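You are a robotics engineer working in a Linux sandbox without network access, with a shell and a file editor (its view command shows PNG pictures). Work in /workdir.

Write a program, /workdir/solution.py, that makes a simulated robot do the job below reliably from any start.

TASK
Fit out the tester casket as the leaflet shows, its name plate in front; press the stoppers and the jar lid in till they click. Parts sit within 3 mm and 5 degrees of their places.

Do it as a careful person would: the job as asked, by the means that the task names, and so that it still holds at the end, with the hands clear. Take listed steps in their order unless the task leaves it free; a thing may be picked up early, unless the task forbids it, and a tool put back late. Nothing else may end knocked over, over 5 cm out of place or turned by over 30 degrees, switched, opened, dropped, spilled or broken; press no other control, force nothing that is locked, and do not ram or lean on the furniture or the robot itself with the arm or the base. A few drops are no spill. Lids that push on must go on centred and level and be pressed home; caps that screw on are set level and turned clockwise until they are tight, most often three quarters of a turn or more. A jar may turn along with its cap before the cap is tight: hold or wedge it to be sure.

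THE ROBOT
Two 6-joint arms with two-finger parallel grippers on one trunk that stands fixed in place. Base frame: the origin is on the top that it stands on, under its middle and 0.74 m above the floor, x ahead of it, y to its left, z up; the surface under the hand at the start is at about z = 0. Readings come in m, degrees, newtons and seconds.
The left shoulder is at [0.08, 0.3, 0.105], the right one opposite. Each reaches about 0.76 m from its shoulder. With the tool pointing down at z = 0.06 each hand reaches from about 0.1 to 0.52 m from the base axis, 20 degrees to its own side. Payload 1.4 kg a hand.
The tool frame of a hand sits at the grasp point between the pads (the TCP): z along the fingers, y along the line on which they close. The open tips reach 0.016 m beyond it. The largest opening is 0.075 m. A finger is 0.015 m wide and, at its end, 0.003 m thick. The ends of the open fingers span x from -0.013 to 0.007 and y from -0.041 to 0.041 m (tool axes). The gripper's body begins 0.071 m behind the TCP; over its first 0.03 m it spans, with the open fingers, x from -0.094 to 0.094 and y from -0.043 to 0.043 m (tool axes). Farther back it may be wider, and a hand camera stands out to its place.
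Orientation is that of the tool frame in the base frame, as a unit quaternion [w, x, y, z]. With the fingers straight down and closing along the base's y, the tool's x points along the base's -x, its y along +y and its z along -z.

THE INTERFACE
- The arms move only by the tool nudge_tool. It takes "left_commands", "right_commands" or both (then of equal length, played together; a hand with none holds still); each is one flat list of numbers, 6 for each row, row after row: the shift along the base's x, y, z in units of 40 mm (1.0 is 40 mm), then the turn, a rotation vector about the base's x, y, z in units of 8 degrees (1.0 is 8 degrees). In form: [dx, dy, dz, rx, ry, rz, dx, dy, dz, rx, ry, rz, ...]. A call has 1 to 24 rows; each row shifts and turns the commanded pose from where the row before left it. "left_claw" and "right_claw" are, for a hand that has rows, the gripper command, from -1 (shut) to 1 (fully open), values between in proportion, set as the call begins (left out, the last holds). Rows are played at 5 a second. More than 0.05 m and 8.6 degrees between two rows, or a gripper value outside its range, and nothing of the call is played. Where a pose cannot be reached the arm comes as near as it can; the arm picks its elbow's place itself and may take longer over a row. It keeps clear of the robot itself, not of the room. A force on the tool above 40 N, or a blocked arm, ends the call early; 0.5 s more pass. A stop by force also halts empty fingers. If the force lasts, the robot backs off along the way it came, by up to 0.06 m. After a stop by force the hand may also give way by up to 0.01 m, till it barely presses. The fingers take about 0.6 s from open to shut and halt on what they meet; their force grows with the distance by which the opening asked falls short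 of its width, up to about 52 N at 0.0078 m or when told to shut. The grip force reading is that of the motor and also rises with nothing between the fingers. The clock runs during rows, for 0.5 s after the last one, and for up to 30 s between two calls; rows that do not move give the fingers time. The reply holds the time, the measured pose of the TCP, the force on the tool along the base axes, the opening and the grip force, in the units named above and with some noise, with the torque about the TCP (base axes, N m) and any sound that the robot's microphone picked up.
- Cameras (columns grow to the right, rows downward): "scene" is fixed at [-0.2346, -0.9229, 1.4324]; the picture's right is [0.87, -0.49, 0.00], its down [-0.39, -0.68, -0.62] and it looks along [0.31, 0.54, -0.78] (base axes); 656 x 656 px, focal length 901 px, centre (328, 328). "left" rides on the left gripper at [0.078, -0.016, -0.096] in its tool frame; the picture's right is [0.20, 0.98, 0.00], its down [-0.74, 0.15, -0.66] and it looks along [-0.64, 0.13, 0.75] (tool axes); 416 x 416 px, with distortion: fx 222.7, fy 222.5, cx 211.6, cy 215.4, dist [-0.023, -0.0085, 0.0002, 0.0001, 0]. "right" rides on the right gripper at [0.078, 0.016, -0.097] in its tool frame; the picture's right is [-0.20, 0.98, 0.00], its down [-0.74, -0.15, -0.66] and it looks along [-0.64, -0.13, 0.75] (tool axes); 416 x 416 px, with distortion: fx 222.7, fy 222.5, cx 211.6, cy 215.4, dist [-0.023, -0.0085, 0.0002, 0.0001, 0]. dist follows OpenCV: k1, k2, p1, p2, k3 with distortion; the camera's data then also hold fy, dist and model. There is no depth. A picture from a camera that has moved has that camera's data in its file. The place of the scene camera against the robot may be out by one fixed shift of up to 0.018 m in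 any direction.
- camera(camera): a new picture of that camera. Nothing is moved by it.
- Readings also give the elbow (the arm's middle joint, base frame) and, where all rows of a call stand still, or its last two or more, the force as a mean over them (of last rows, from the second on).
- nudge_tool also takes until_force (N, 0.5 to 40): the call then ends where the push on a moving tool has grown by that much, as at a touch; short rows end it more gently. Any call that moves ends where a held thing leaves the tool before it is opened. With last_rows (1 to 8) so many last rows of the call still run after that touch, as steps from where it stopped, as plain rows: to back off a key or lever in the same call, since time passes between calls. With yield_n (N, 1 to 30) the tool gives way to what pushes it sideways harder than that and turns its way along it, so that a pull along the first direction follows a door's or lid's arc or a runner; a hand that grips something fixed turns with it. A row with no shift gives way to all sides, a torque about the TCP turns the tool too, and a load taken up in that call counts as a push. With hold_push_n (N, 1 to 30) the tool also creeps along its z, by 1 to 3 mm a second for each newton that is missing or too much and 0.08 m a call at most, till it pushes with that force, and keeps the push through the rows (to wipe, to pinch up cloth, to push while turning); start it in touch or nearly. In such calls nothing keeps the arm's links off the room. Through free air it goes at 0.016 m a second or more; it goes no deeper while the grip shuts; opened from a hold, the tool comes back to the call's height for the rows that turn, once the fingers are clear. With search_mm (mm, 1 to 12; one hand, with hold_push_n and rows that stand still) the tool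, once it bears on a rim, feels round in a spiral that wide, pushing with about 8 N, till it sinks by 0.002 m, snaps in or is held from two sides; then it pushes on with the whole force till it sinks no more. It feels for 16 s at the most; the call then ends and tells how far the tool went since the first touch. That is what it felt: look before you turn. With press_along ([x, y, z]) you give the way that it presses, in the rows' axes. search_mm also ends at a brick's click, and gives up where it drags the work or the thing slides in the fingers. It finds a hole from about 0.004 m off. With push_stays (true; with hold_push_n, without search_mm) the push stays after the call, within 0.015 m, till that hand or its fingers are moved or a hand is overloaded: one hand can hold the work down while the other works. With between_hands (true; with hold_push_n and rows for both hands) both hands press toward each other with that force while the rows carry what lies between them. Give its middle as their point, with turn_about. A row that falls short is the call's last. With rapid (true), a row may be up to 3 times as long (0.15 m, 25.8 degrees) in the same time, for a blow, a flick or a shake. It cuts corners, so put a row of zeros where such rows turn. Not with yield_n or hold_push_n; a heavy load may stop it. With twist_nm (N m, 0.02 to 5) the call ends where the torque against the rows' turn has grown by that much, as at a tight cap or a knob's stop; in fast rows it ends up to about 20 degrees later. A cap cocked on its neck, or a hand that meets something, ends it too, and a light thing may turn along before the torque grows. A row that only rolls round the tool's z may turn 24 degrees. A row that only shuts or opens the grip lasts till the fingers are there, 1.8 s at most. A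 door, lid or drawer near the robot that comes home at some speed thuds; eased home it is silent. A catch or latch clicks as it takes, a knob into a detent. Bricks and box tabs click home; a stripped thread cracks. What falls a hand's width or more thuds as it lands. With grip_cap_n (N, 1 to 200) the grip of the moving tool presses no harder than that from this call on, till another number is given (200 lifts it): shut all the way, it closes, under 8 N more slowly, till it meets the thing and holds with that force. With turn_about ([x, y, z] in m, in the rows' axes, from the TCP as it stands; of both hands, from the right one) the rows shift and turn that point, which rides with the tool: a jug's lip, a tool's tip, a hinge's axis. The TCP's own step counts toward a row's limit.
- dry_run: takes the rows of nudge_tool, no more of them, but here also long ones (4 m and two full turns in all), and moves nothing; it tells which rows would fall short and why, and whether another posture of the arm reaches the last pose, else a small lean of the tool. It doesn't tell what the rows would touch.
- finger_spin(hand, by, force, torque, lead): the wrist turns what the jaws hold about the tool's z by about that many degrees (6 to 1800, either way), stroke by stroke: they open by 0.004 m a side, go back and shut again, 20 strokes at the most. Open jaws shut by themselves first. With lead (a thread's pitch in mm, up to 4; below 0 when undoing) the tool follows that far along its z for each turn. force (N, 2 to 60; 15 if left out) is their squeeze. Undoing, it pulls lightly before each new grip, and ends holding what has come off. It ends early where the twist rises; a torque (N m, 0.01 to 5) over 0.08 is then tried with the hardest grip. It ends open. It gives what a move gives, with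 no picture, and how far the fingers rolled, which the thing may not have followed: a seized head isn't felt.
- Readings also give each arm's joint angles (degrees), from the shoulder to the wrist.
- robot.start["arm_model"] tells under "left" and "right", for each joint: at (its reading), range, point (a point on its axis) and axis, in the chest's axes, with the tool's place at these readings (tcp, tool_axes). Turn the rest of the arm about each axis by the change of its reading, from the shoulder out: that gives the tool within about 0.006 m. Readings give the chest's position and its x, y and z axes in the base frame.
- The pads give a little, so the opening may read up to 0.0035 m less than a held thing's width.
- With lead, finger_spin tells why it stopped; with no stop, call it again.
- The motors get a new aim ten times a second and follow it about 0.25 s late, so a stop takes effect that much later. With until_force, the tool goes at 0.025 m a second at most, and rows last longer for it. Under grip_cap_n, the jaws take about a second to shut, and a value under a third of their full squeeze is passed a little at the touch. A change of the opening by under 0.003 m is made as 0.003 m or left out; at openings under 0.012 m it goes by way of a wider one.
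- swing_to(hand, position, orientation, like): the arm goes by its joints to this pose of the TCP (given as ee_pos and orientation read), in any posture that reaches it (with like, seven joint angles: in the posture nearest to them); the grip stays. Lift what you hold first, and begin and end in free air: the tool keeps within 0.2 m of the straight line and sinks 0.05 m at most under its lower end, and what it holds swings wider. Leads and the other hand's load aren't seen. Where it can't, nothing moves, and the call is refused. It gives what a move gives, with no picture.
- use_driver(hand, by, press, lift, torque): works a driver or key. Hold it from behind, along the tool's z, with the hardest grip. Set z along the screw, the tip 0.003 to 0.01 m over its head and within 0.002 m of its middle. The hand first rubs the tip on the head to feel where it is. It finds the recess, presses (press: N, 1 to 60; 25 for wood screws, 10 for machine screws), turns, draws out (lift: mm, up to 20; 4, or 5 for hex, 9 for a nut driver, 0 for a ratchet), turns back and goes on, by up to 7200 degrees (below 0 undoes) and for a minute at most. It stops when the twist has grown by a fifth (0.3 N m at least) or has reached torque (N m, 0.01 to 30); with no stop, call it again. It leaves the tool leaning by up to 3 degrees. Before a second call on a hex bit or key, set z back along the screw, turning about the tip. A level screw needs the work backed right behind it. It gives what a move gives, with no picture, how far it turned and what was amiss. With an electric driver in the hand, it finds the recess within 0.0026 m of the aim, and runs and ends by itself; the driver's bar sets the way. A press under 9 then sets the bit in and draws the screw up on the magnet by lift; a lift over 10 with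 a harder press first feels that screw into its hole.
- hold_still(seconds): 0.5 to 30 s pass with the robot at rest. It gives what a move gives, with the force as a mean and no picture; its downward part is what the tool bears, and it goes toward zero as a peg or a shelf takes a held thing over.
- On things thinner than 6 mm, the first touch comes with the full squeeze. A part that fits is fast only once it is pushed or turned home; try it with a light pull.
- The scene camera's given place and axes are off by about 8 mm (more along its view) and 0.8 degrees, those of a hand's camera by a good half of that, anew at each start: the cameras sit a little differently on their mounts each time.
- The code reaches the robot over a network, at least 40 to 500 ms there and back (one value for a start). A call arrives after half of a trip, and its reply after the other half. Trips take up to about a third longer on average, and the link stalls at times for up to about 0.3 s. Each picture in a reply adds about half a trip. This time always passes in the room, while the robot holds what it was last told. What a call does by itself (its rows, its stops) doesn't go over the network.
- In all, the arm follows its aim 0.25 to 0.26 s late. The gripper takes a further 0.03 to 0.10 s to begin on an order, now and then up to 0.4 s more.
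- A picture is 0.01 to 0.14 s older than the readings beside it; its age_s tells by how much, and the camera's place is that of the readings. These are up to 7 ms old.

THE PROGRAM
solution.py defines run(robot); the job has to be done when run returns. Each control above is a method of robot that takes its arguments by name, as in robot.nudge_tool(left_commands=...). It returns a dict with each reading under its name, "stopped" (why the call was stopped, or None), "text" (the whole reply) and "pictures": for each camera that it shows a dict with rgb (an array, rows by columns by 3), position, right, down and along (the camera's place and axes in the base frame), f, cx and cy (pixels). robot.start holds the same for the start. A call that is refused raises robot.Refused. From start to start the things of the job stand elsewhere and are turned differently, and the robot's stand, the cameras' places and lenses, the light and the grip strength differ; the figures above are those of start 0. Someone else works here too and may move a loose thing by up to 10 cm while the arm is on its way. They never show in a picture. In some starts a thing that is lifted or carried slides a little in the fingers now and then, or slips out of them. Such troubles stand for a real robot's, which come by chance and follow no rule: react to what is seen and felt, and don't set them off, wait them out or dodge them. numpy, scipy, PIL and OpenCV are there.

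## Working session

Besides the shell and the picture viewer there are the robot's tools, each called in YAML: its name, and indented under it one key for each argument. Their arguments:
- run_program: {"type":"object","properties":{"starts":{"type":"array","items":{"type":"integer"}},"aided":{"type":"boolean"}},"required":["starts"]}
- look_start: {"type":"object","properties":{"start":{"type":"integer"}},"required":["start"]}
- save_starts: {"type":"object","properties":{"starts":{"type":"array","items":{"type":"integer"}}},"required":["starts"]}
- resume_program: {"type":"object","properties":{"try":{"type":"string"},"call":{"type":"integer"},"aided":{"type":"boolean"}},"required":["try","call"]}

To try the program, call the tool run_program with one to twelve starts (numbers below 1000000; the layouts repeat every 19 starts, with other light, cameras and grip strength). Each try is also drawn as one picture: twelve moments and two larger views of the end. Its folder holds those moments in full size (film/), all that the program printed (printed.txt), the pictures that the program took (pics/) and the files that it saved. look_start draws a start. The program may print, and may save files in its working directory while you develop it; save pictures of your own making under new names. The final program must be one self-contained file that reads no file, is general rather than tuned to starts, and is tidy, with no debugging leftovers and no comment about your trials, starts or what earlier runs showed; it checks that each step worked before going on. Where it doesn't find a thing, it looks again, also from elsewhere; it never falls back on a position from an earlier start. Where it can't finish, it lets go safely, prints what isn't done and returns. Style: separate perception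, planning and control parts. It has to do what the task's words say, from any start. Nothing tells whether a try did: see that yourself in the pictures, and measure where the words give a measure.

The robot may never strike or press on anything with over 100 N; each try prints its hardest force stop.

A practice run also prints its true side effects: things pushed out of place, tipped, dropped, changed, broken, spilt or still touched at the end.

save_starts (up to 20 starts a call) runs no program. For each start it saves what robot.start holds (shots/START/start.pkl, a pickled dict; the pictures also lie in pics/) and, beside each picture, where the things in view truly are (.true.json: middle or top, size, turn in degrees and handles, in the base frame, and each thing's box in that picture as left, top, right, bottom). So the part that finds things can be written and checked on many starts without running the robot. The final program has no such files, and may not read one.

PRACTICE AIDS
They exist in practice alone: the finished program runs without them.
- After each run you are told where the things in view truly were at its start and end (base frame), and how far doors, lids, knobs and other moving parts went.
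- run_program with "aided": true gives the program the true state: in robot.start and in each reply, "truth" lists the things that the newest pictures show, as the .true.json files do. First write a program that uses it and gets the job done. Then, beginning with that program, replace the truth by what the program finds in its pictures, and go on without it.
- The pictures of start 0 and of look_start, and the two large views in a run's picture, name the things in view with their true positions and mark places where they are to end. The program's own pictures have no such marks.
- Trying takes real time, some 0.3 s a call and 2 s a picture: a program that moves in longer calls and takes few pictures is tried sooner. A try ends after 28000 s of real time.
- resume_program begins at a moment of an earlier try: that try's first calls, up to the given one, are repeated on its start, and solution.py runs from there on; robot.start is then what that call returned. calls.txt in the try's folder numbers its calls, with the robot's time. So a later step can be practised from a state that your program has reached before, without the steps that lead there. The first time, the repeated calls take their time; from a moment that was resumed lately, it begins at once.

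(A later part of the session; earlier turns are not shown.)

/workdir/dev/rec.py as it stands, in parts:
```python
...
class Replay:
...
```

```bash
cd /workdir; cat src/g_plan.py src/h_grasp.py
```

```text
# ======================================================================================
# Planning: clearances and paths
# ======================================================================================


class Trouble(Exception):
    """A step did not work out."""


class Stuck(Trouble):
    """There is no plan for a step as things stand."""


def gaps(points, radii, things):
    """For each set of balls (sets by balls by 3), its gap to each of the things and to the table."""
    flat, sizes = points.reshape(-1, 3), np.tile(radii, len(points))
    result = np.full((len(things), len(points)), 0.03)
    for row, thing in zip(result, things):
        middle, reach = thing.middle, thing.shape.radius + 0.03
        near = np.flatnonzero(np.abs(flat[:, 0] - middle[0]) < reach + sizes)
        near = near[np.linalg.norm(flat[near] - middle, axis=1) < reach + sizes[near]]
        np.minimum.at(row, near // len(radii), thing.shape.distance(apply(invert(thing.pose), flat[near])) - sizes[near])
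    return np.c_[result.T, (points[..., 2] - np.where(radii > 0, radii, -6 * MM)).min(1)]


@dataclass
class Load:
    """A held thing in the tool's frame: points on its skin, and its axis that has to stay near upright."""

    points: np.ndarray = field(default_factory=lambda: np.zeros((0, 3)))
    up: np.ndarray = None

    @classmethod
    def of(cls, thing, grip):
        """The load of a thing in whose frame the tool has the pose grip."""
        return cls(apply(invert(grip), thing.shape.skin), grip[2, :3] if thing.shape in (CASKET, JAR) and thing.stance is UPRIGHT else None)


NO_LOAD = Load()


class Reach:
    """What one arm can do among the things, without moving it."""

    def __init__(self, side, calibration):
        self.side, self.calibration, self.linkage = side, calibration, calibration.linkages[side]

    def angles(self, tools):
        return self.calibration.angles(self.side, tools)

    def tools(self, angles):
        return self.calibration.tool(Posture(self.side, angles))

    def clearance(self, angles, opening, things, load=NO_LOAD):
        """For each posture, the gaps of the hand, the arm and its load: to each thing, the table and the arm itself."""
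        tools, (upper, fore, wrist, _) = self.tools(angles), self.linkage.links(angles)
        lens = self.calibration.mount(self.side)[:3, 3] + [0.006, 0, -0.008]
        skin = np.vstack([both_fingers(FINGER_SKIN, opening), load.points])
        balls = np.vstack([HAND_BALLS, np.r_[lens, 0.021]])
        hand = apply(tools, balls[:, :3])
        forearm = np.stack([wrist[:, :3, 3] + share * (fore - wrist)[:, :3, 3] for share in (0, 0.25, 0.5)], 1)
        gap = gaps(np.concatenate([apply(tools, skin), hand, forearm], 1),
                   np.r_[np.zeros(len(skin)), balls[:, 3], 0.045, 0.04, 0.04], things)
        own = apply(invert(upper), hand)
        own[..., 2] -= np.clip(own[..., 2], 0, self.linkage.UPPER)
        return np.c_[gap, (np.linalg.norm(own, axis=-1) - balls[:, 3] - 0.046).min(1)]

    def risk(self, tools, opening, things, load=NO_LOAD, least=2 * MM):
        """A cost for each row of tool poses that the hand has to pass; infinite where it cannot."""
        angles = self.angles(tools)
        margin = self.linkage.margin(angles).min(1)
        good = np.flatnonzero(margin > 2.5)
        cost = np.full(len(tools), np.inf)
        if len(good):
            gap = self.clearance(angles[good].reshape(-1, 6), opening, things, load).reshape(len(good), -1).min(1)
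            cost[good] = np.where(gap > least, 2 * np.exp(-gap / 0.005), np.inf) + 1.5 * np.exp(-margin[good] / 5)
        return cost

    def vantages(self, target, distances, opening, things, load=NO_LOAD):
        """Postures that put the target in the clear part of the picture, and the camera's places in them."""
        pitch, side, roll = np.meshgrid((-55, -40, -25, -10, 5, 20), (-30, -15, 0, 15, 30), np.arange(-100, 101, 25))
        turns = turn("z", heading(target - self.linkage.base)) @ turn("y", pitch) @ turn("x", side) @ turn("z", roll)
        turns, mount = (turns @ FINGERS_DOWN).reshape(-1, 4, 4), self.calibration.mount(self.side)
        tools = np.vstack([shift(target) @ turns @ shift(-apply(mount, distance * unit(np.array([0, -0.38, 1]))))
                           for distance in distances])
        tools = tools[self.risk(tools[:, None], opening, things, load, least=0.016) < 0.7]
        return self.angles(tools), apply(tools, mount[:3, 3])

    def _vias(self, start, goal):
        """Postures over both ends and over the way between them, with the hand's pitch kept as far as may be."""
        random = np.random.default_rng(0)
        lifts = np.array([(6, 0), (12, 4), (20, 10), (30, 22), (18, -6), (35, 10), (45, 35)])
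        lifts = np.vstack([lifts, lifts, random.uniform((2, -10), (45, 35), (70, 2))])
        shares = np.r_[np.zeros(7), np.ones(7), random.choice([0, 0, 0.5, 1, 1], 70)]
        vias = start + shares[:, None] * (goal - start) + lifts @ [[0, -1, 0, 1, 0, 0], [0, 0, 1, -1, 0, 0]]
        vias[14:] += random.normal(size=(70, 6)) * [20, 0, 0, 4, 8, 20]
        hubs = [(swing, *bend, *wrist) for swing in np.linspace(start[0], goal[0], 3) for wrist in (start[4:], goal[4:])
                for bend in ((0, 100, 78), (-12, 105, 65), (15, 80, 75), (0, 90, 55))]
        return np.clip(np.vstack([vias, hubs]), self.linkage.LOW + 3, self.linkage.HIGH - 3)

    def route(self, start, goal, opening, things, load=NO_LOAD):
        """Corners in joint space of a way that keeps clear of the things."""
        ends = self.tools(np.array([start, goal]))[:, :3, 3]
        room = self.clearance(np.array([start, goal]), opening, things, load)

        def shortfall(path):
            tools = self.tools(path)
            away = np.linalg.norm(tools[:, None, :3, 3] - ends, axis=-1)
            wanted = np.minimum(0.016, (room - 0.3 * np.abs(room) - MM + 0.25 * away[..., None]).min(1))
            tipped = -1 if load.up is None else 0.1 * (np.cos(22 * DEG) - tools[:, 2, :3] @ load.up)
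            return np.maximum((wanted - self.clearance(path, opening, things, load)).max(1), tipped)

        vias = self._vias(start, goal)
        corners = np.vstack([start, goal, vias[shortfall(vias) <= 0]])
        costs = 10 + np.linalg.norm((corners[:, None] - corners) * [1, 1, 1, 0.6, 0.6, 0.4], axis=-1)
        checked = set()
        while len(checked) < 400:
            lengths, previous = dijkstra(costs, indices=1, return_predecessors=True)
            if np.isinf(lengths[0]):
                break
            way = [0]
            while way[-1] != 1:
                way.append(previous[way[-1]])
            leg = next((leg for leg in zip(way, way[1:]) if leg not in checked), None)
            if leg is None:
                return corners[way[1:]]
            first, last = corners[list(leg)]
            short = shortfall(np.linspace(first, last, int(np.abs(last - first).max() / 1.5) + 2)).max()
            if short > 0:
                costs[leg] = costs[leg[::-1]] = costs[leg] + (3e4 * short if short < 0.007 else np.inf)
            checked |= {leg, leg[::-1]}
        raise Stuck(f"no clear way for the {self.side} arm")
# ======================================================================================
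# Planning: grasps, places and transfers
# ======================================================================================

RISE = 28 * MM  # how far above its grasp the hand looks at a part, and lifts it


@dataclass
class Grasp:
    """A way to hold a part."""

    pinch: np.ndarray  # the tool's axes at the point between the pads, in the part's frame
    width: float
    bite: float  # how far that point is from the fingertips
    aside: float  # how far off it the open hand comes down, to get a finger in beside a neighbour
    cost: float

    @property
    def closed(self):
        return self.pinch @ shift(-1 * MM, 0, self.bite - 16 * MM)

    @property
    def tool(self):
        return self.closed @ shift(0, self.aside, 0)

    @property
    def tilt(self):
        return 180 - tilt_of(self.pinch)


def grasps(frame, width, bite, tilts, yaws=(0,), asides=(0,), cost=0.0):
    """Grasps (sizes in mm) from above the frame, with the camera on its -x side; a tilt lowers the camera."""
    return [Grasp(frame @ turn("z", yaw) @ turn("y", -tilt) @ FINGERS_DOWN, width * MM, bite * MM, aside * MM, cost)
            for yaw in yaws for tilt in tilts for aside in asides]


@dataclass
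class Handling:
    """How a kind of part is held and put down."""

    grasps: list
    period: float  # the turn about its z after which it is the same again
    rests: list  # the stances in which it may be put aside, the best first, and the turns to try for each
    weight: float = 0.0  # newtons

    @property
    def twins(self):
        return turn("z", np.arange(0, 360, self.period))


def leaning(radius, angle):
    """The stance of a round foot on its rim, from which it falls upright."""
    return at(radius, 0, 0) @ turn("y", angle) @ at(-radius, 0, 0)


def settled(stance):
    """The stance that a thing takes when it is let go in this one."""
    return UPRIGHT if tilt_of(stance) < 45 else stance


TILTS, ACROSS, ALL_ROUND = (-15, 0, 15, 30, 42), (-120, -105, -90, -75, -60, 75, 90, 105, 120), range(-180, 180, 15)
ANY_WAY = range(0, 360, 20)
HANDLING = {
    CASKET: Handling([grasp for side in (1, -1) for x, y, yaws, cost in ((87.5, 0, (90, 270), 0.5), (-21, 45.5, (0, 180), 0),
                                                                         (0, 45.5, (0, 180), 0), (21, 45.5, (0, 180), 0))
                      for grasp in grasps(at(x * side, y * side, 30), 11, 9, (0, 15, 30), yaws, cost=cost)],
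                     360, [(UPRIGHT, range(0, 360, 45))], weight=6.0),
    LONG_DIVIDER: Handling(grasps(at(-21, 0, 23), 4, 7, (-10, 0, 15, 30)), 180, [(UPRIGHT, range(0, 180, 30))]),
    SHORT_DIVIDER: Handling(grasps(at(-22, 0, 24), 4, 6, (-10, 0, 15, 30)) + grasps(at(18, 0, 24), 4, 6, (0, 15, 30), cost=0.5),
                            180, [(UPRIGHT, range(0, 180, 30))]),
    DECANTER: Handling(grasps(at(0, 0, 56), 18.6, 5, TILTS, range(0, 90, 15))
                       + grasps(at(0, 0, 56), 18.6, 5, (-55, -45, -30, 60, 90), range(0, 90, 30), cost=2)
                       + grasps(at(0, 0, 34), 35, 7, range(-105, 106, 15), cost=2)
                       + grasps(at(0, 0, 11) @ turn("y", 180), 35, 7, range(-60, 61, 15), cost=2),
                       90, [(UPRIGHT, (0, 30, 60)), (leaning(17.5, 15), ANY_WAY), (LYING_DECANTER, ANY_WAY)], weight=0.7),
    JAR: Handling(grasps(at(0, 0, 47), 35.4, 7, TILTS) + grasps(at(0, 0, 42), 35.4, 5, range(-105, 106, 15), cost=2)
                  + grasps(at(0, 0, 11) @ turn("y", 180), 35.4, 5, range(-60, 61, 15), cost=2),
                  15, [(UPRIGHT, (0,)), (leaning(17.5, 15), ANY_WAY), (lying(17.5, 56), ANY_WAY)], weight=0.5),
    FUNNEL: Handling(grasps(at(0, 0, 45), 6.3, 7, TILTS) + grasps(at(0, 0, 36), 7, 3, (-75, -68, -60, -45, -30, 60, 68, 75, 90, 105), cost=2),
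                     15, [(UPRIGHT, (0,)), (leaning(17.5, 38), ANY_WAY), (LYING_FUNNEL, ANY_WAY)]),
    LID: Handling(grasps(at(0, 0, 20), 12, 5, TILTS[:-1]) + grasps(at(0, 0, 8), 35, 4, ALL_ROUND, cost=2),
                  15, [(UPRIGHT, (0,)), (leaning(15, 35), ANY_WAY)]),
    STOPPER: Handling(grasps(at(0, 0, 18), 17.6, 4.5, (-45, *ACROSS)) + grasps(at(0, 0, 21), 17.6, 5, (-15, 0, 15))
                      + grasps(at(0, 0, 18), 17.6, 3.5, (-30, 30, 50, -135, 135, -155, 155, 180), cost=1.5)
                      + grasps(at(0, 0, 18), 17.6, 4.5, ACROSS, asides=(-4.5, 4.5), cost=1)
                      + grasps(at(0, 0, 4), 10.6, 4, (-90, -105, -120, 105, 120), cost=1.5)
                      + grasps(at(0, 0, 19) @ turn("x", 90), 37, 4.5, (-15, 0, 15), (0, 180), cost=3),
                      15, [(LYING_STOPPER, ANY_WAY), (UPRIGHT, (0,))]),
}


@dataclass
class Move:
    """One carry of a thing by one hand."""

    cost: float
    side: str
    thing: Thing
    grasp: Grasp
    opening: float
    end: np.ndarray
    twins: tuple  # the turns of the thing, at the start and at the end, for which the grasp is meant
    rise: float  # how far above its end the thing is brought first
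    stance: np.ndarray = None  # its stance at the end, if that is a stop on the table and not its goal


class Planner:
    """Chooses hand, grasp and, where one carry will not do, a stop on the table."""

    CASKET_SPOT = np.array([0.21, 0.0])
    STOP_COST = 1.5
    SPARES = (13 * MM, 7 * MM)  # how much wider than a part the fingers open: as a rule, and where room is short

    def __init__(self, calibration, bench):
        self.bench, self.reaches = bench, {side: Reach(side, calibration) for side in SIDES}
        self.reserved = []

    def obstacles(self, side, leaving_out=None, wary=False):
        """What the arm has to keep clear of; wary adds all the room where an unseen part may be."""
        other = next(name for name in SIDES if name != side)
        rooms = [(ROUND_POLE, UPRIGHT), (BACK_WALL, UPRIGHT), (ROUND_PARKED_ARM, on_table(*ARM_BASES[other][:2], 55 * SIDES[other]))]
        rooms += [(ROUND_FOOT, on_table(*base[:2])) for base in ARM_BASES.values()]
        rooms += [(OVER_TABLE, UPRIGHT)] * wary + [(BEFORE_LEAFLET, UPRIGHT)] * (self.bench.leaflet.pose is None)
        return self.bench.besides(leaving_out) + [Thing("", *room) for room in rooms]

    def casket_spot(self):
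        """Where the casket is to stand, in reach of both hands with its plate to the robot, and the parts in the way."""
        options = []
        for dx, dy in itertools.product((0, 0.01, 0.02, 0.035, -0.01), np.arange(-0.06, 0.061, 0.01)):
            spot = Thing("", CASKET, on_table(*(self.CASKET_SPOT + [dx, dy]), -90))
            blocking = [thing for thing in self.bench.besides(self.bench.casket) if footprint_gap(thing, spot) < 0.014]
            cost = np.hypot(2 * dx, dy) + sum(0.02 if thing.shape in HANDLING else 1 for thing in blocking)
            options.append((cost, len(options), spot, blocking))
        _, _, spot, blocking = min(options)
        self.reserved = [spot]
        return spot.pose, [thing for thing in blocking if thing.shape in HANDLING]

    def _costs(self, side, thing, poses, rise, spare, choice=None):
        """For each grasp and each pose the least cost of holding the thing there, and its turn for that."""
        handling = HANDLING[thing.shape]
        choice = choice or handling.grasps
        tools = poses[:, None] @ handling.twins @ np.array([grasp.tool for grasp in choice])[:, None, None]
        tilt, lean = 180 - tilt_of(tools), np.abs(tools[..., 2, 1])
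        costs, widths = np.full(tilt.shape, np.inf), np.array([grasp.width for grasp in choice])
        for width in set(widths):
            fair = (tilt < 50) & (lean < 0.3 + 0.2 * thing.fallen) & (widths == width)[:, None, None]
            rows = np.stack([tools[fair], upwards(rise) @ tools[fair]], 1)
            costs[fair] = self.reaches[side].risk(rows, width + spare, self.obstacles(side, thing), least=0.4 * (spare - 7 * MM))
        costs += 0.012 * tilt + 3 * lean
        return costs.min(2), handling.twins[costs.argmin(2)]

    def _picks(self, thing, spare):
        """For each hand, the grasps in which it can take the thing: with their cost and the thing's turn."""
        picks = {}
        for side in SIDES:
            costs, twins = self._costs(side, thing, thing.pose[None], RISE, spare)
            picks[side] = [(grasp, cost + grasp.cost, twin) for grasp, cost, twin
                           in zip(HANDLING[thing.shape].grasps, costs[:, 0], twins[:, 0]) if np.isfinite(cost)]
        return {side: found for side, found in picks.items() if found}

    def _moves(self, thing, picks, ends, rise, spare, stance=None):
        """All single carries to one of the ends, by cost."""
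        moves = []
        for side, found in picks.items():
            puts, twins = self._costs(side, thing, ends, rise, spare, [grasp for grasp, _, _ in found])
            for index, end in np.argwhere(np.isfinite(puts)):
                grasp, cost, twin = found[index]
                moves.append(Move(cost + puts[index, end], side, thing, grasp, max(grasp.width + spare, 13 * MM),
                                  ends[end], (twin, twins[index, end]), rise, stance))
        return sorted(moves, key=lambda move: move.cost)

    def regrip(self, thing):
        """The most upright grasp of a part where it is, for pressing on it."""
        for spare in self.SPARES:
            moves = [move for move in self._moves(thing, self._picks(thing, spare), thing.pose[None], RISE, spare)
                     if move.grasp.cost == 0 and move.grasp.tilt < 20]
            if moves:
                return min(moves, key=lambda move: move.cost + 0.1 * move.grasp.tilt)
        raise Stuck(f"no way to press the {thing.name}")

    def free_spots(self, thing, towards):
        """Places on the table with room round them, those that make for a short way first."""
        cells = np.array(list(itertools.product(np.arange(0.1, 0.47, 0.015), np.arange(-0.48, 0.49, 0.015), [0.005])))
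        others = self.bench.besides(thing) + self.reserved + self.bench.stands
        room = np.min([other.shape.distance(apply(invert(other.pose), cells)) for other in others], 0)
        room -= thing.shape.radius if thing.shape.radius > 0.045 else 0.022
        way = np.linalg.norm(cells - thing.middle, axis=1) + np.linalg.norm(cells - towards, axis=1)
        costs = np.where(room > 0.016, way + 0.5 * np.exp(-room / 0.03), np.inf)
        while np.isfinite(costs.min()):
            cell = cells[costs.argmin()]
            costs[np.linalg.norm(cells - cell, axis=1) < 0.05] = np.inf
            yield cell[:2]

    def _onward(self, thing, rests, goal, rise, spare):
        """For each pose of rest, the least cost of one more carry: to the goal, or else one that can stand the thing up."""
        grasps, costs = HANDLING[thing.shape].grasps, []
        for side in SIDES:
            puts = np.array([grasp.cost if goal is not None or grasp.tilt < 70 else np.inf for grasp in grasps])
            puts = puts if goal is None else puts + self._costs(side, thing, goal[None], rise, spare)[0][:, 0]
            choice = [grasp for grasp, cost in zip(grasps, puts) if np.isfinite(cost)]
            if choice:
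                costs.append(self._costs(side, thing, rests, RISE, spare, choice)[0] + puts[np.isfinite(puts), None])
        return np.vstack([np.full(len(rests), np.inf), *costs]).min(0)

    def _stops(self, thing, picks, goal, rise, spare):
        """Carries to a stop on the table, in the best stance that can be had."""
        moves = []
        for rank, (stance, yaws) in enumerate(HANDLING[thing.shape].rests if picks else ()):
            for tried, spot in enumerate(self.free_spots(thing, thing.middle if goal is None else goal[:3, 3])):
                if tried > 30 or (moves and tried > min(3 * min(move.cost for move in moves) - 6, 12)):
                    break
                spots = np.array([on_table(*spot, yaw) for yaw in yaws])
                carries = self._moves(thing, picks, spots @ stance, RISE, spare, stance)
                onward = self._onward(thing, spots @ settled(stance), None if rank else goal, rise, spare) if carries else ()
                for rest, cost in zip(spots @ stance, onward):
                    for move in [move for move in carries if np.isfinite(cost) and (move.end == rest).all()][:2]:
                        move.cost += cost + self.STOP_COST + 0.03 * tried
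                        moves.append(move)
            if moves:
                break
        return moves

    def _passable(self, move):
        reach, tool = self.reaches[move.side], move.grasp.closed
        poses = np.array([upwards(RISE) @ move.thing.pose, upwards(move.rise) @ move.end])
        ends = reach.angles(poses @ np.array(move.twins) @ tool)
        try:
            reach.route(*ends, move.grasp.width, self.obstacles(move.side, move.thing), Load.of(move.thing, tool))
        except Stuck:
            return False
        return True

    def plan(self, thing, goal=None, rise=RISE, eager=False):
        """The next carry on the thing's way to the goal, or just out of the way. Eager spares a stop if it can."""
        for spare in self.SPARES:
            picks, moves = self._picks(thing, spare), []
            if goal is not None and not thing.fallen:
                moves = [move for move in self._moves(thing, picks, goal[None], rise, spare) if move.grasp.cost < 1]
            if not moves or moves[0].cost > (8 if eager or thing.stance is IN_DIVIDER_RACK else 3):
                moves += self._stops(thing, picks, goal, rise, spare)
            move = next(filter(self._passable, sorted(moves, key=lambda move: move.cost)[:8]), None)
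            if move:
                return move
        raise Stuck(f"no way to carry the {thing.name}")

    def put_away(self, move):
        """The rest of a carry that is given up: to a stop on the table."""
        moves = self._stops(move.thing, {move.side: [(move.grasp, 0.0, move.twins[0])]}, None, RISE, self.SPARES[0])
        if not moves:
            raise Stuck(f"no place to put the {move.thing.name} down")
        return min(moves, key=lambda move: move.cost)


def likeliest_opening(misses):
    """Where to try for an opening, against its believed place, after tries that ended at those points beside it."""
    places = lattice(np.arange(-4, 4.1, 0.5), np.arange(-4, 4.1, 0.5), [0])

    def catch(point):
        return np.exp(-((places[:, :2] - point) ** 2).sum(-1) / (1.4 * MM) ** 2)

    belief, catches = catch(0) ** 0.4, catch(places[:, None, :2])
    for miss in misses:
        belief *= (1 - 0.6 * catches[(catches @ belief).argmax()]) * (1 - 0.8 * catch(miss))
    return places[(catches @ belief).argmax()]


def footprint_gap(thing, other):
    """How far a thing is from another on the table's plane."""
    points = apply(thing.pose, thing.shape.skin) * [1, 1, 0] + 5 * MM * UP
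    return other.shape.distance(apply(invert(other.pose), points)).min()
```

```bash
cd /workdir; cat src/m_arm.py; cat dev/fl.py dev/sm.py; head -c 5000 runs/026_start119/log.txt
```

```text
# ======================================================================================
# Control: one arm
# ======================================================================================


def read_tool(reply, side):
    tool = shift(reply[f"{side}_ee_pos"])
    tool[:3, :3] = Rotation.from_quat(np.roll(reply[f"{side}_orientation"], -1)).as_matrix()
    return tool


class Arm:
    """Plays paths of the true tool as rows, leading each joint by what friction and load hold it back."""

    LAG = np.array([0.28, 0.65, 0.62, 0.45, 0.45, 0.42])
    STIFFNESS = np.array([80, 80, 80, 10, 10, 10]) * DEG  # N m a degree
    WIDEST = 0.075

    def __init__(self, robot, side, calibration, reply):
        self.robot, self.side, self.calibration, self.reply = robot, side, calibration, reply
        self.linkage = calibration.linkages[side]
        self.angles = self.linkage.inverse(read_tool(reply, side))
        self.aim = self.commanded = self.angles
        self.play, self.asked_opening = np.zeros(6), self.WIDEST
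        self.force, self.force_point = 0.0, np.zeros(3)  # the upward force that the tool is to bear, and where
        self.sounds = []
        self.table_colour = None

    def reading(self, name):
        return np.asarray(self.reply[f"{self.side}_{name}"], float)

    def _torques(self, angles):
        return self.linkage.torques(angles, self.force * UP, apply(self.linkage.forward(angles), self.force_point))

    @property
    def posture(self):
        return Posture(self.side, self.angles, self.play, self._torques(self.angles))

    @property
    def tool(self):
        return self.calibration.tool(self.posture)

    @property
    def opening(self):
        return float(self.reading("grip_width"))

    def clicked(self, since):
        return any(word in sound for sound in self.sounds[since:] for word in ("snap", "click"))

    def _moved_to(self, angles):
        self.play = np.clip(self.play + (angles - self.angles) / 0.2, -1, 1)
        self.angles = angles

    def _take(self, reply):
        self.reply = reply
        self.sounds.append(reply.get("heard") or "")
        self._moved_to(self.linkage.inverse(read_tool(reply, self.side)))

    def _rows(self, commands):
        poses = self.linkage.forward(np.vstack([self.commanded, commands]))
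        turns = Rotation.from_matrix(poses[1:, :3, :3] @ np.swapaxes(poses[:-1, :3, :3], 1, 2)).as_rotvec()
        return np.c_[np.diff(poses[:, :3, 3], axis=0) / 0.04, turns / (8 * DEG)]

    def send(self, aims, rest=2, **options):
        """Command joint angles row by row, with rows of rest after them."""
        commands = np.clip(aims - self._torques(aims) / self.STIFFNESS, self.linkage.LOW + 0.5, self.linkage.HIGH - 0.5)
        commands[:, 2] = np.maximum(commands[:, 2], self.linkage.CRANK + 6)
        lengths = np.linalg.norm(self._rows(commands).reshape(-1, 2, 3), axis=-1) / [1.1, 1.0]
        starts = np.vstack([self.commanded, commands])
        rows = np.vstack([np.linspace(start, end, int(length) + 2)[1:]
                          for start, end, length in zip(starts, commands, lengths.max(1))] + [commands[-1]] * rest)
        for first in range(0, len(rows), 24):
            part = rows[first:first + 24]
            reply = self.robot.nudge_tool(**{f"{self.side}_commands": self._rows(part).ravel().tolist()}, **options)
            fault = reply["stopped"] or next((f"{key}: {reply[key]}" for key in reply if "out of reach" in key), None)
            for aim in () if fault else part - commands[-1] + aims[-1]:
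                self._moved_to(np.clip(self.angles, aim - self.LAG, aim + self.LAG))
            self._take(reply)
            self.aim, self.commanded = aims[-1], part[-1]
            if fault:
                self.aim = self.commanded = self.angles
                self.pin()
                raise Trouble(f"the {self.side} arm was stopped ({fault})")

    def pin(self):
        """Give the commanded pose outright; after a stop, or many steps, the robot's own is no longer the same."""
        tool = self.linkage.forward(self.commanded)
        with contextlib.suppress(self.robot.Refused):
            self._take(self.robot.swing_to(hand=self.side, position=tool[:3, 3].tolist(),
                                           orientation=np.roll(Rotation.from_matrix(tool[:3, :3]).as_quat(), 1).tolist(),
                                           like=self.reading("joint angles").tolist()))

    def _led(self, path):
        """Aims that draw the joints along a path of joint angles."""
        lead, aims = np.clip(self.aim - self.angles, -self.LAG, self.LAG), []
        for step, angles in zip(np.diff(np.vstack([self.angles, path]), axis=0), path):
            lead = np.clip(lead + 5 * step, -self.LAG, self.LAG)
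            aims.append(angles + lead)
        return np.array(aims)

    def swing(self, corners, pace=1.0):
        """Go straight by the joints from corner to corner."""
        path = [self.angles]
        for corner in corners:
            poses = self.linkage.forward(np.linspace(path[-1], corner, 11))
            steps = to_twist(invert(poses[:-1]) @ poses[1:]).reshape(-1, 2, 3)
            count = int(10 * (np.linalg.norm(steps, axis=-1) / [0.034, 6.5 * DEG]).max() / pace) + 1
            path += list(np.linspace(path[-1], corner, count + 1)[1:]) + [corner]
        self.send(self._led(np.array(path[1:])), rest=1)

    def follow(self, tools):
        """Go through true poses of the tool, one a row."""
        plain = self.calibration.angles(self.side, tools)
        if self.linkage.margin(plain).min() < -4:
            raise Trouble(f"the {self.side} arm cannot reach there")
        plays, play = [], self.play
        for step in np.diff(np.vstack([self.angles, plain]), axis=0):
            play = np.clip(play + step / 0.4, -1, 1)
            plays.append(play)
        self.send(self._led(self.calibration.angles(self.side, tools, np.array(plays), self._torques(plain))))

    def glide(self, tool, stride=0.008):
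        """Go along the straight line."""
        step = to_twist(invert(self.tool) @ tool)
        count = int(max(np.linalg.norm(step[:3]) / stride, np.linalg.norm(step[3:]) / (4 * DEG))) + 1
        self.follow(between(self.tool, tool, count))

    def settle(self, tool, point=np.zeros(3), tolerance=0.8 * MM):
        """Glide to a pose in free air, and again while a point (in the tool's frame) stays off its place."""
        for _ in range(4):
            self.glide(tool)
            if np.linalg.norm(apply(self.tool, point) - apply(tool, point)) < tolerance:
                break

    def relax(self):
        """Stop pushing on anything."""
        self.force = 0.0
        self.send(self.angles[None], rest=1)

    def grip(self, opening):
        if abs(opening - self.asked_opening) > MM:
            self.asked_opening = opening
            self.send(self.aim[None], rest=1, **{f"{self.side}_claw": 2 * opening / self.WIDEST - 1})

    def look(self):
        view = View(self.robot.camera(camera=self.side)["pictures"][self.side])
        self._moved_to(self.linkage.inverse(view.pose @ invert(self.calibration.mounts[self.side])))
        view.posture, view.table_colour = self.posture, self.table_colour
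        view.pose = self.calibration.camera(view.posture)
        view.cover_hand(self.tool, self.opening)
        return view
"""helpers: load(run, a, b) -> (job state before call a, views between the calls) with the current core"""
import sys,os,glob,time;sys.path[:0]=['/workdir','/workdir/dev']
import numpy as np,rec,devrun,core as C
from show import grid,crop
np.set_printoptions(precision=2,suppress=True,linewidth=200)
C.note=lambda *a:print(' '.join(map(devrun.fmt,a)))
import functools
Replay=functools.lru_cache(1)(rec.Replay)
def load(run,a,b,state=None):
    r=Replay(run);st=sorted(p for p in glob.glob(f'/workdir/runs/{run}/state*.pkl') if int(p[-8:-4])<=(state or a))[-1]
    job,_=devrun.restore(vars(C),r,st.split('/runs/')[1]);views=[];truth=None
    for i in range(1,b+1):
        n,kw,rep=r.log[i];truth=rep.get('truth') or truth
        if n=='camera' and i>=a:
            r.n=i-1;arm=job.rig.arms[kw['camera']];arm.force=0;v=arm.look();v.n=i;views.append(v)
        elif i>=a-8 and n!='camera':
            for arm in job.rig.arms.values(): arm._take(rep)
    return job,views,truth
def draw(views,thing,others,n=4,size=220):
    return [crop(v,[(v.project(C.apply(thing.pose,C.model_of(v,thing,others)(thing.pose)[:,:3])),(0,255,0))],size,str(v.n)) for v in C.best_views(views,thing,others,n)]
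"""sm.py NNN : one short summary per start of a run"""
import sys,glob,re
for d in sorted(sum([glob.glob(f'/workdir/runs/{a}_start*') for a in sys.argv[1:]],[])):
    try: L=open(d+'/log.txt').read().splitlines()
    except Exception: continue
    steps=[l for l in L if ' STEP ' in l];bad=[re.sub(r'TROUBLE ','',l)[:70] for l in L if 'TROUBLE' in l or 'LOST' in l]
    c=lambda s:sum(s in l for l in L)
    print(d.split('/')[-1],'steps',len(steps),'snap',sum(l.endswith('snap') for l in L),'early',sum(l.endswith('snap') and ' sound ' in l for l in L),'enter',c(' entered '),'stops',c(' set down '),'slot',c(' slot '),steps[-1].split('(')[-1],'|','; '.join(bad)[:600])
5 spot [0.425 0.081] 0.74 0.65 344
5 spot [0.455 0.084] 0.66 0.57 342
5 spot [0.689 0.084] 0.23 0.68 278
7 spot [0.419 0.084] 0.75 0.66 416
7 spot [0.446 0.087] 0.70 0.74 416
7 sight left 0.74 416 1.77 [-14.6 0.1 -0.8]
10 fingers 0.96
10 sight left 0.64 278 6.32 [6.8 -10.1 13.0]
10 spot [0.410 0.066] 0.80 0.67 289
10 spot [0.575 0.006] 0.10 0.54 192
10 spot [0.575 0.009] 0.10 0.50 215
12 sight left 0.43 373 2.22 [-4.5 -2.0 -4.2]
12 spot [0.413 0.063] 0.85 0.76 372
12 sight left 0.65 372 3.10 [3.6 1.2 1.4]
15 sight left 0.48 401 5.04 [-5.0 6.3 0.0]
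15 spot [0.407 0.090] 0.58 0.59 400
15 spot [0.458 0.087] 0.51 0.47 372
15 spot [0.431 0.087] 0.42 0.62 370
17 sight left 0.49 356 5.03 [-4.6 -1.0 4.5]
17 spot [0.422 0.081] 0.70 0.76 416
17 sight left 0.76 416 5.85 [-0.1 0.0 -5.8]
19 sight left 0.39 380 3.72 [-3.4 8.8 0.4]
19 spot [0.440 -0.018] 0.30 0.42 383
19 spot [0.614 0.039] 0.23 0.47 373
19 spot [0.386 0.042] 0.20 0.45 401
21 sight left 0.51 373 1.53 [-2.2 -0.1 0.4]
21 spot [0.410 0.057] 0.90 0.91 361
21 sight left 0.65 365 1.83 [5.0 -0.2 0.2]
23 fingers 0.98
23 sight left 0.36 355 2.76 [-0.5 0.4 1.6]
23 spot [0.401 0.045] 0.46 0.53 352
23 spot [0.452 0.045] 0.46 0.48 377
23 spot [0.470 0.018] 0.40 0.35 405
25 sight left 0.71 375 4.50 [1.4 -1.4 -2.8]
27 sight left 0.42 320 4.25 [2.3 -3.6 -2.0]
27 spot [0.476 0.090] 0.26 0.58 415
27 spot [0.434 0.090] 0.25 0.61 415
27 spot [0.389 0.114] 0.21 0.28 332
29 sight left 0.68 374 3.69 [1.6 1.4 -1.6]
31 sight left 0.54 355 5.36 [-6.0 5.7 2.3]
31 spot [0.419 0.063] 0.63 0.63 346
31 spot [0.392 0.063] 0.58 0.64 357
31 spot [0.611 -0.003] 0.10 0.55 339
33 sight left 0.65 375 3.41 [0.5 1.2 -1.5]
35 fingers 0.96
35 sight left 0.51 384 6.94 [-1.6 -4.5 -2.4]
35 spot [0.413 0.057] 0.56 0.68 393
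35 spot [0.377 0.057] 0.53 0.58 305
35 spot [0.452 0.057] 0.47 0.70 413
35 sight left 0.42 395 2.74 [-15.6 -0.5 1.4]
37 sight left 0.66 367 3.00 [-33.5 4.5 -1.4]
40 sight left 0.73 370 7.62 [1.1 8.4 3.4]
40 spot [0.422 0.078] 0.64 0.73 415
40 sight left 0.75 370 4.12 [-10.9 2.1 3.2]
42 sight left 0.29 408 3.94 [5.0 -0.9 -2.1]
42 spot [0.437 -0.033] 0.25 0.56 399
42 spot [0.395 -0.024] 0.24 0.41 395
42 spot [0.392 0.024] 0.22 0.43 404
44 sight left 0.57 308 4.47 [0.4 -1.3 1.2]
44 spot [0.413 0.054] 0.75 0.94 373
44 sight left 0.71 377 3.37 [7.1 -0.2 1.6]
46 fingers 0.91
46 sight left 0.55 288 3.94 [0.5 -2.1 0.6]
46 spot [0.398 0.069] 0.82 0.92 287
46 sight left 0.92 287 5.84 [0.007 0.022 0.704]
48 sight left 0.26 328 2.39 [-2.1 2.4 0.5]
48 spot [0.392 0.045] 0.24 0.32 400
48 spot [0.602 0.075] 0.18 0.43 380
48 spot [0.386 0.099] 0.18 0.21 383
50 sight left 0.22 362 2.43 [0.5 2.8 -1.2]
50 spot [0.425 0.084] 0.77 0.85 327
50 sight left 0.63 345 1.00 [0.9 2.9 -0.8]
52 sight left 0.58 312 4.43 [-4.4 2.3 -3.6]
52 spot [0.419 0.087] 0.64 0.63 355
52 spot [0.446 0.084] 0.58 0.65 355
52 spot [0.380 0.057] 0.42 0.59 238
54 sight left 0.66 416 6.35 [-4.4 4.4 -4.3]
57 sight left 0.32 407 1.59 [-1.1 -0.5 -0.7]
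57 spot [0.395 0.036] 0.47 0.27 396
57 spot [0.458 0.048] 0.46 0.41 372
57 spot [0.662 0.030] 0.10 0.46 388
59 sight left 0.52 372 6.88 [-4.4 -10.3 -1.2]
59 spot [0.413 0.057] 0.83 0.89 364
59 sight left 0.72 371 2.81 [6.7 -1.2 -0.3]
62 fingers 0.95
62 sight left 0.25 408 1.81 [0.201 0.292 -0.341]
62 spot [0.389 0.114] 0.40 0.31 384
62 spot [0.374 0.087] 0.37 0.30 383
62 spot [0.416 0.096] 0.36 0.64 410
65 sight left 0.68 372 3.69 [-2.0 0.5 -0.5]
67 sight left 0.51 338 5.37 [1.0 0.5 0.6]
67 spot [0.434 0.042] 0.50 0.58 350
67 spot [0.398 0.021] 0.44 0.47 349
67 spot [0.398 0.057] 0.44 0.67 354
69 sight left 0.63 372 2.89 [-0.7 0.9 -1.4]
69 spot [0.413 0.057] 0.89 0.87 366
69 sight left 0.62 366 3.28 [-4.1 0.6 -1.1]
71 sight left 0.73 314 2.32 [10.5 -6.8 -1.9]
73 sight left 0.43 315 5.01 [-0.8 -0.6 1.0]
73 spot [0.422 0.078] 0.46 0.57 341
73 spot [0.377 0.075] 0.42 0.65 231
73 spot [0.377 0.057] 0.38 0.28 324
76 sight left 0.45 373 3.83 [-1.9 0.4 2.2]
76 spot [0.410 0.057] 0.89 0.82 366
76 sight left 0.58 313 4.24 [5.2 -6.2 1.5]
78 sight left 0.76 316 1.98 [10.4 -6.3 -1.8]
80 fingers 0.98
80 sight left 0.28 329 4.97 [-1.2 0.8 -1.3]
80 spot [0.611 0.072] 0.23 0.85 355
80 sight left 0.63 380 4.99 [-117.5 46.4 3.0]
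82 sight left 0.67 168 6.43 [-70.2 35.3 -3.3]
82 chi left 21.05
82 chi left 15.84
82 chi left 19.73
82 chi left 18.39
82 chi left 26.11
82 chi left 38.21
82 chi left 32.17
104 sight right 0.43 359 2.73 [-4.0 -13.3 36.9]
104 spot [0.590 0.066] 0.10 0.38 332
106 sight right 0.95 82 5.34 [25.5 -15.1 -13.4]
106 chi left 19.87
106 chi left 18.39
106 chi left 17.09
106 chi left 27.04
106 chi left 40.31
106 chi left 39.01
121 find leaflet [0.557 0.202] -6.59 0.31 0.86
121 find divider rack [0.466 -0.161] 87.32 0.68 0.57
121 find stopper rack [0.310 -0.137] 85.29 0.58 0.65
121 find long divider [0.520 -0.135] -97.75 1.00 0.94
121 find short divider [0.479 -0.076] -97.73 0.40 0.73
121 find short divider [0.465 -0.178] -97.87 0.52 0.90
121 find short divider [0.411 -0.126] -95.66 0.50 0.76
12
```

```bash
cd /workdir; cat dev/pics.py; cat dev/show.py | head -40; rm -f v/a.png; python3 dev/pics.py 026_start119 1 24 1 4 300; python3 - <<'E'
import sys;sys.path[:0]=['/workdir','/workdir/dev']
import rec
r=rec.Replay('026_start119')
for i in (0,5,7,10,21,46,82):
    n,kw,rep=r.log[i]
    for t in rep.get('truth') or []:
        if 'casket' in str(t): print(i,n,t)
E
```

```text
"""pics.py RUN a b [step] [cols] [size]: the program's pictures between two calls into v/a.png"""
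import sys,os;sys.path[:0]=['/workdir','/workdir/dev']
import rec,numpy as np,cv2
from show import grid
if os.path.exists('/workdir/v/a.png'): os.remove('/workdir/v/a.png')
L=rec.load(sys.argv[1]);a,b=int(sys.argv[2]),int(sys.argv[3]);st,n,S=[int(x) for x in (sys.argv[4:]+['1','4','300'][len(sys.argv)-4:])];ims=[]
for i in range(a,min(b+1,len(L))):
    for k,p in (rec.unpack(L[i][2]).get('pictures') or {}).items():
        if L[i][0]=='camera':
            im=cv2.resize(np.ascontiguousarray(p['rgb'][::-1,::-1]),(S,S),interpolation=cv2.INTER_AREA if S<416 else cv2.INTER_CUBIC);cv2.putText(im,f'{i} {k}',(3,13),0,.45,(0,0,255),1);ims.append(im)
grid(ims[::st],n)
"""show.py RUN call[:k] ... : replay a run offline and draw the fits made at these calls into v/a.png"""
import sys,os,glob,runpy,traceback;sys.path[:0]=['/workdir','/workdir/dev']
import numpy as np,cv2,rec,devrun
np.set_printoptions(precision=2,suppress=True,linewidth=200)
def replay(run,stop,first=None,hook=None,prog=None):
    os.makedirs('/tmp/rp',exist_ok=True);os.chdir('/tmp/rp')
    src=open(prog or f'/workdir/runs/{run}/solution.py').read().split('\nimport sys;sys.path')[0]
    import types;M=types.ModuleType('sol');sys.modules['sol']=M;G=M.__dict__;exec(compile(src,'sol','exec'),G)
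    r=rec.Replay(run,stop+1)
    if hook: hook(G,r)
    states=sorted(p for p in glob.glob(f'/workdir/runs/{run}/state*.pkl') if int(p[-8:-4])<=(first or stop)-1)
    try:
        if states:
            job,r.n=devrun.restore(G,r,states[-1].split('/runs/')[1]);r.n-=getattr(job,'n0',0);job.carry_on()
        else: G['run'](r)
    except BaseException as e:
        if not isinstance(e,rec.End): traceback.print_exc(limit=-3)
        elif 'diverged' in str(e): print(e)
        tb=e.__traceback__;L={}
        while tb: L[tb.tb_frame.f_code.co_name]=tb.tb_frame.f_locals;tb=tb.tb_next
        return G,L
    return G,{}
def crop(view,layers,size=380,text='',k=None):
    P=np.vstack([p for p,c in layers if len(p)] or [np.array([[0,0],[415,345]])]);c=(P.min(0)+P.max(0))/2;k=k or max(np.ptp(P,axis=0).max()/2+12,30);k=min(k,208)
    c=np.clip(c,k,416-k);S=size/(2*k);A=np.array([[-S,0,S*(c[0]+k)],[0,-S,S*(c[1]+k)]])
    im=cv2.warpAffine(np.ascontiguousarray(view.rgb),A,(size,size),flags=cv2.INTER_CUBIC)
    for p,col in layers:
        for q in p@A[:,:2].T+A[:,2]: cv2.circle(im,(int(q[0]*16),int(q[1]*16)),16,col,-1,cv2.LINE_AA,4)
    cv2.putText(im,text,(3,13),0,.45,(0,0,255),1);return im
def grid(ims,n=3,path='/workdir/v/a.png'):
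    ims=list(ims);n=min(n,len(ims));ims+=[ims[0]*0]*(-len(ims)%n)
    cv2.imwrite(path,np.ascontiguousarray(np.vstack([np.hstack(ims[i:i+n]) for i in range(0,len(ims),n)])[...,::-1]))
if __name__=='__main__':
    if os.path.exists('/workdir/v/a.png'): os.remove('/workdir/v/a.png')
    run=sys.argv[1];want=[tuple(map(int,a.split(':'))) for a in sys.argv[2:]];calls=[w[0] for w in want];ims=[];cnt={}
    def hook(G,r):
        loc=G['locate']
        def locate(view,model,expected,cov,*a,**k):
            f=loc(view,model,expected,cov,*a,**k);i=cnt[r.n]=cnt.get(r.n,-1)+1
            if (r.n,) in want or (r.n,i) in want:
0 start {'name': 'tester casket', 'centre': [0.406, 0.095, 0.021], 'size': [0.186, 0.102, 0.041], 'yaw': 2.0, 'tilt': 0, 'foot_top_z': [0.0, 0.041]}
5 camera {'name': 'tester casket', 'centre': [0.406, 0.095, 0.021], 'size': [0.186, 0.102, 0.041], 'yaw': 2.0, 'tilt': 0, 'foot_top_z': [0.0, 0.041]}
7 camera {'name': 'tester casket', 'centre': [0.406, 0.095, 0.021], 'size': [0.186, 0.102, 0.041], 'yaw': 2.0, 'tilt': 0, 'foot_top_z': [0.0, 0.041]}
10 camera {'name': 'tester casket', 'centre': [0.406, 0.095, 0.021], 'size': [0.186, 0.102, 0.041], 'yaw': 2.0, 'tilt': 0, 'foot_top_z': [0.0, 0.041]}
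21 camera {'name': 'tester casket', 'centre': [0.406, 0.095, 0.021], 'size': [0.186, 0.102, 0.041], 'yaw': 2.0, 'tilt': 0, 'foot_top_z': [0.0, 0.041]}
46 camera {'name': 'tester casket', 'centre': [0.406, 0.095, 0.021], 'size': [0.186, 0.102, 0.041], 'yaw': 2.0, 'tilt': 0, 'foot_top_z': [0.0, 0.041]}
82 camera {'name': 'tester casket', 'centre': [0.406, 0.095, 0.021], 'size': [0.186, 0.102, 0.041], 'yaw': 2.0, 'tilt': 0, 'foot_top_z': [0.0, 0.041]}
```

View /workdir/v/a.png

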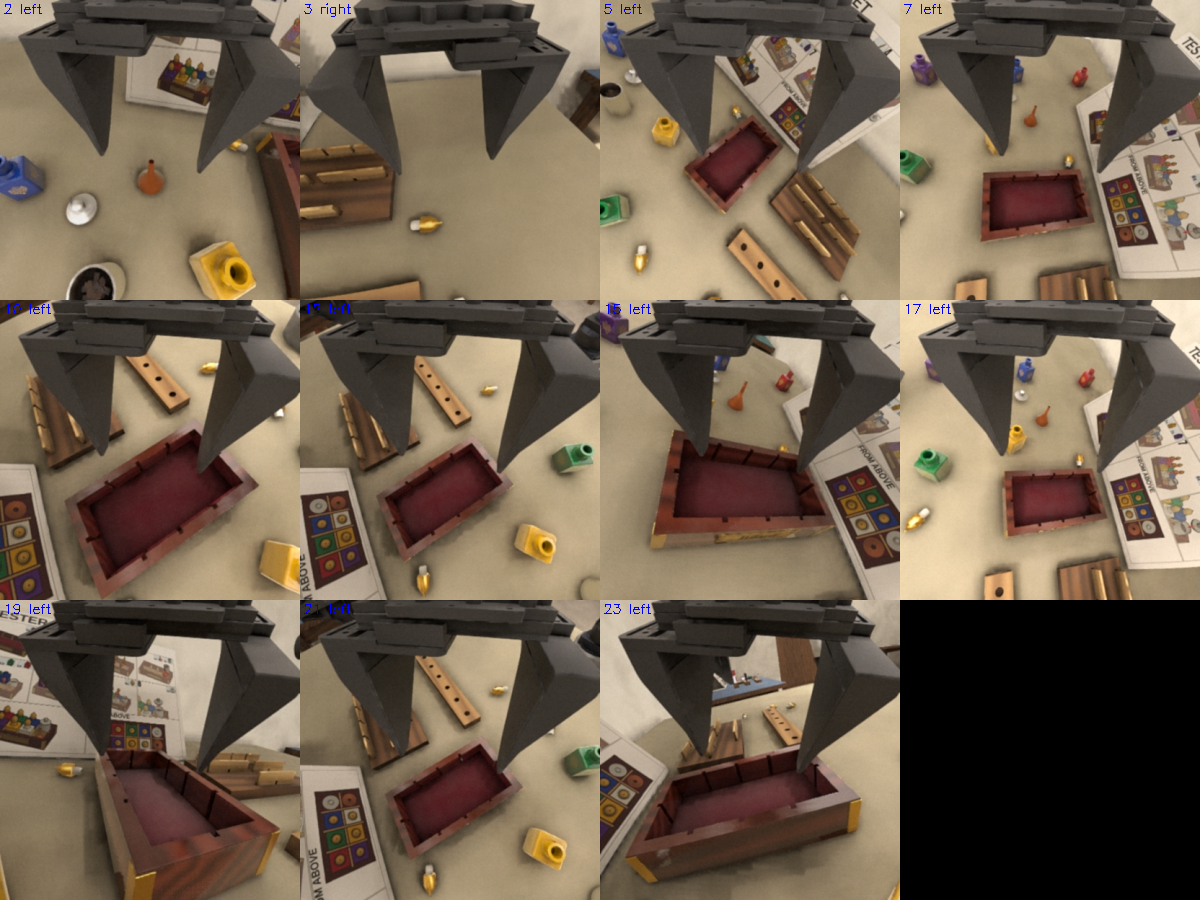

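```bash
cd /workdir; sed -n 40,60p dev/show.py; rm -f v/a.png; python3 dev/show.py 026_start119 5:0 5:1 7:0 7:1 10:1 10:2 2>&1 | tail -20
```

```text
            if (r.n,) in want or (r.n,i) in want:
                e=model(f.pose)[:,:3];p=view.project(G['apply'](f.pose,e));p=p[view.lookup(view.clear,p)]
                ims.append(crop(view,[(p,(0,255,0))],text=f'{r.n}:{i} {f.support:.2f}'))
            return f
        G['locate']=locate
    replay(run,max(calls),min(calls),hook);grid(ims)
```

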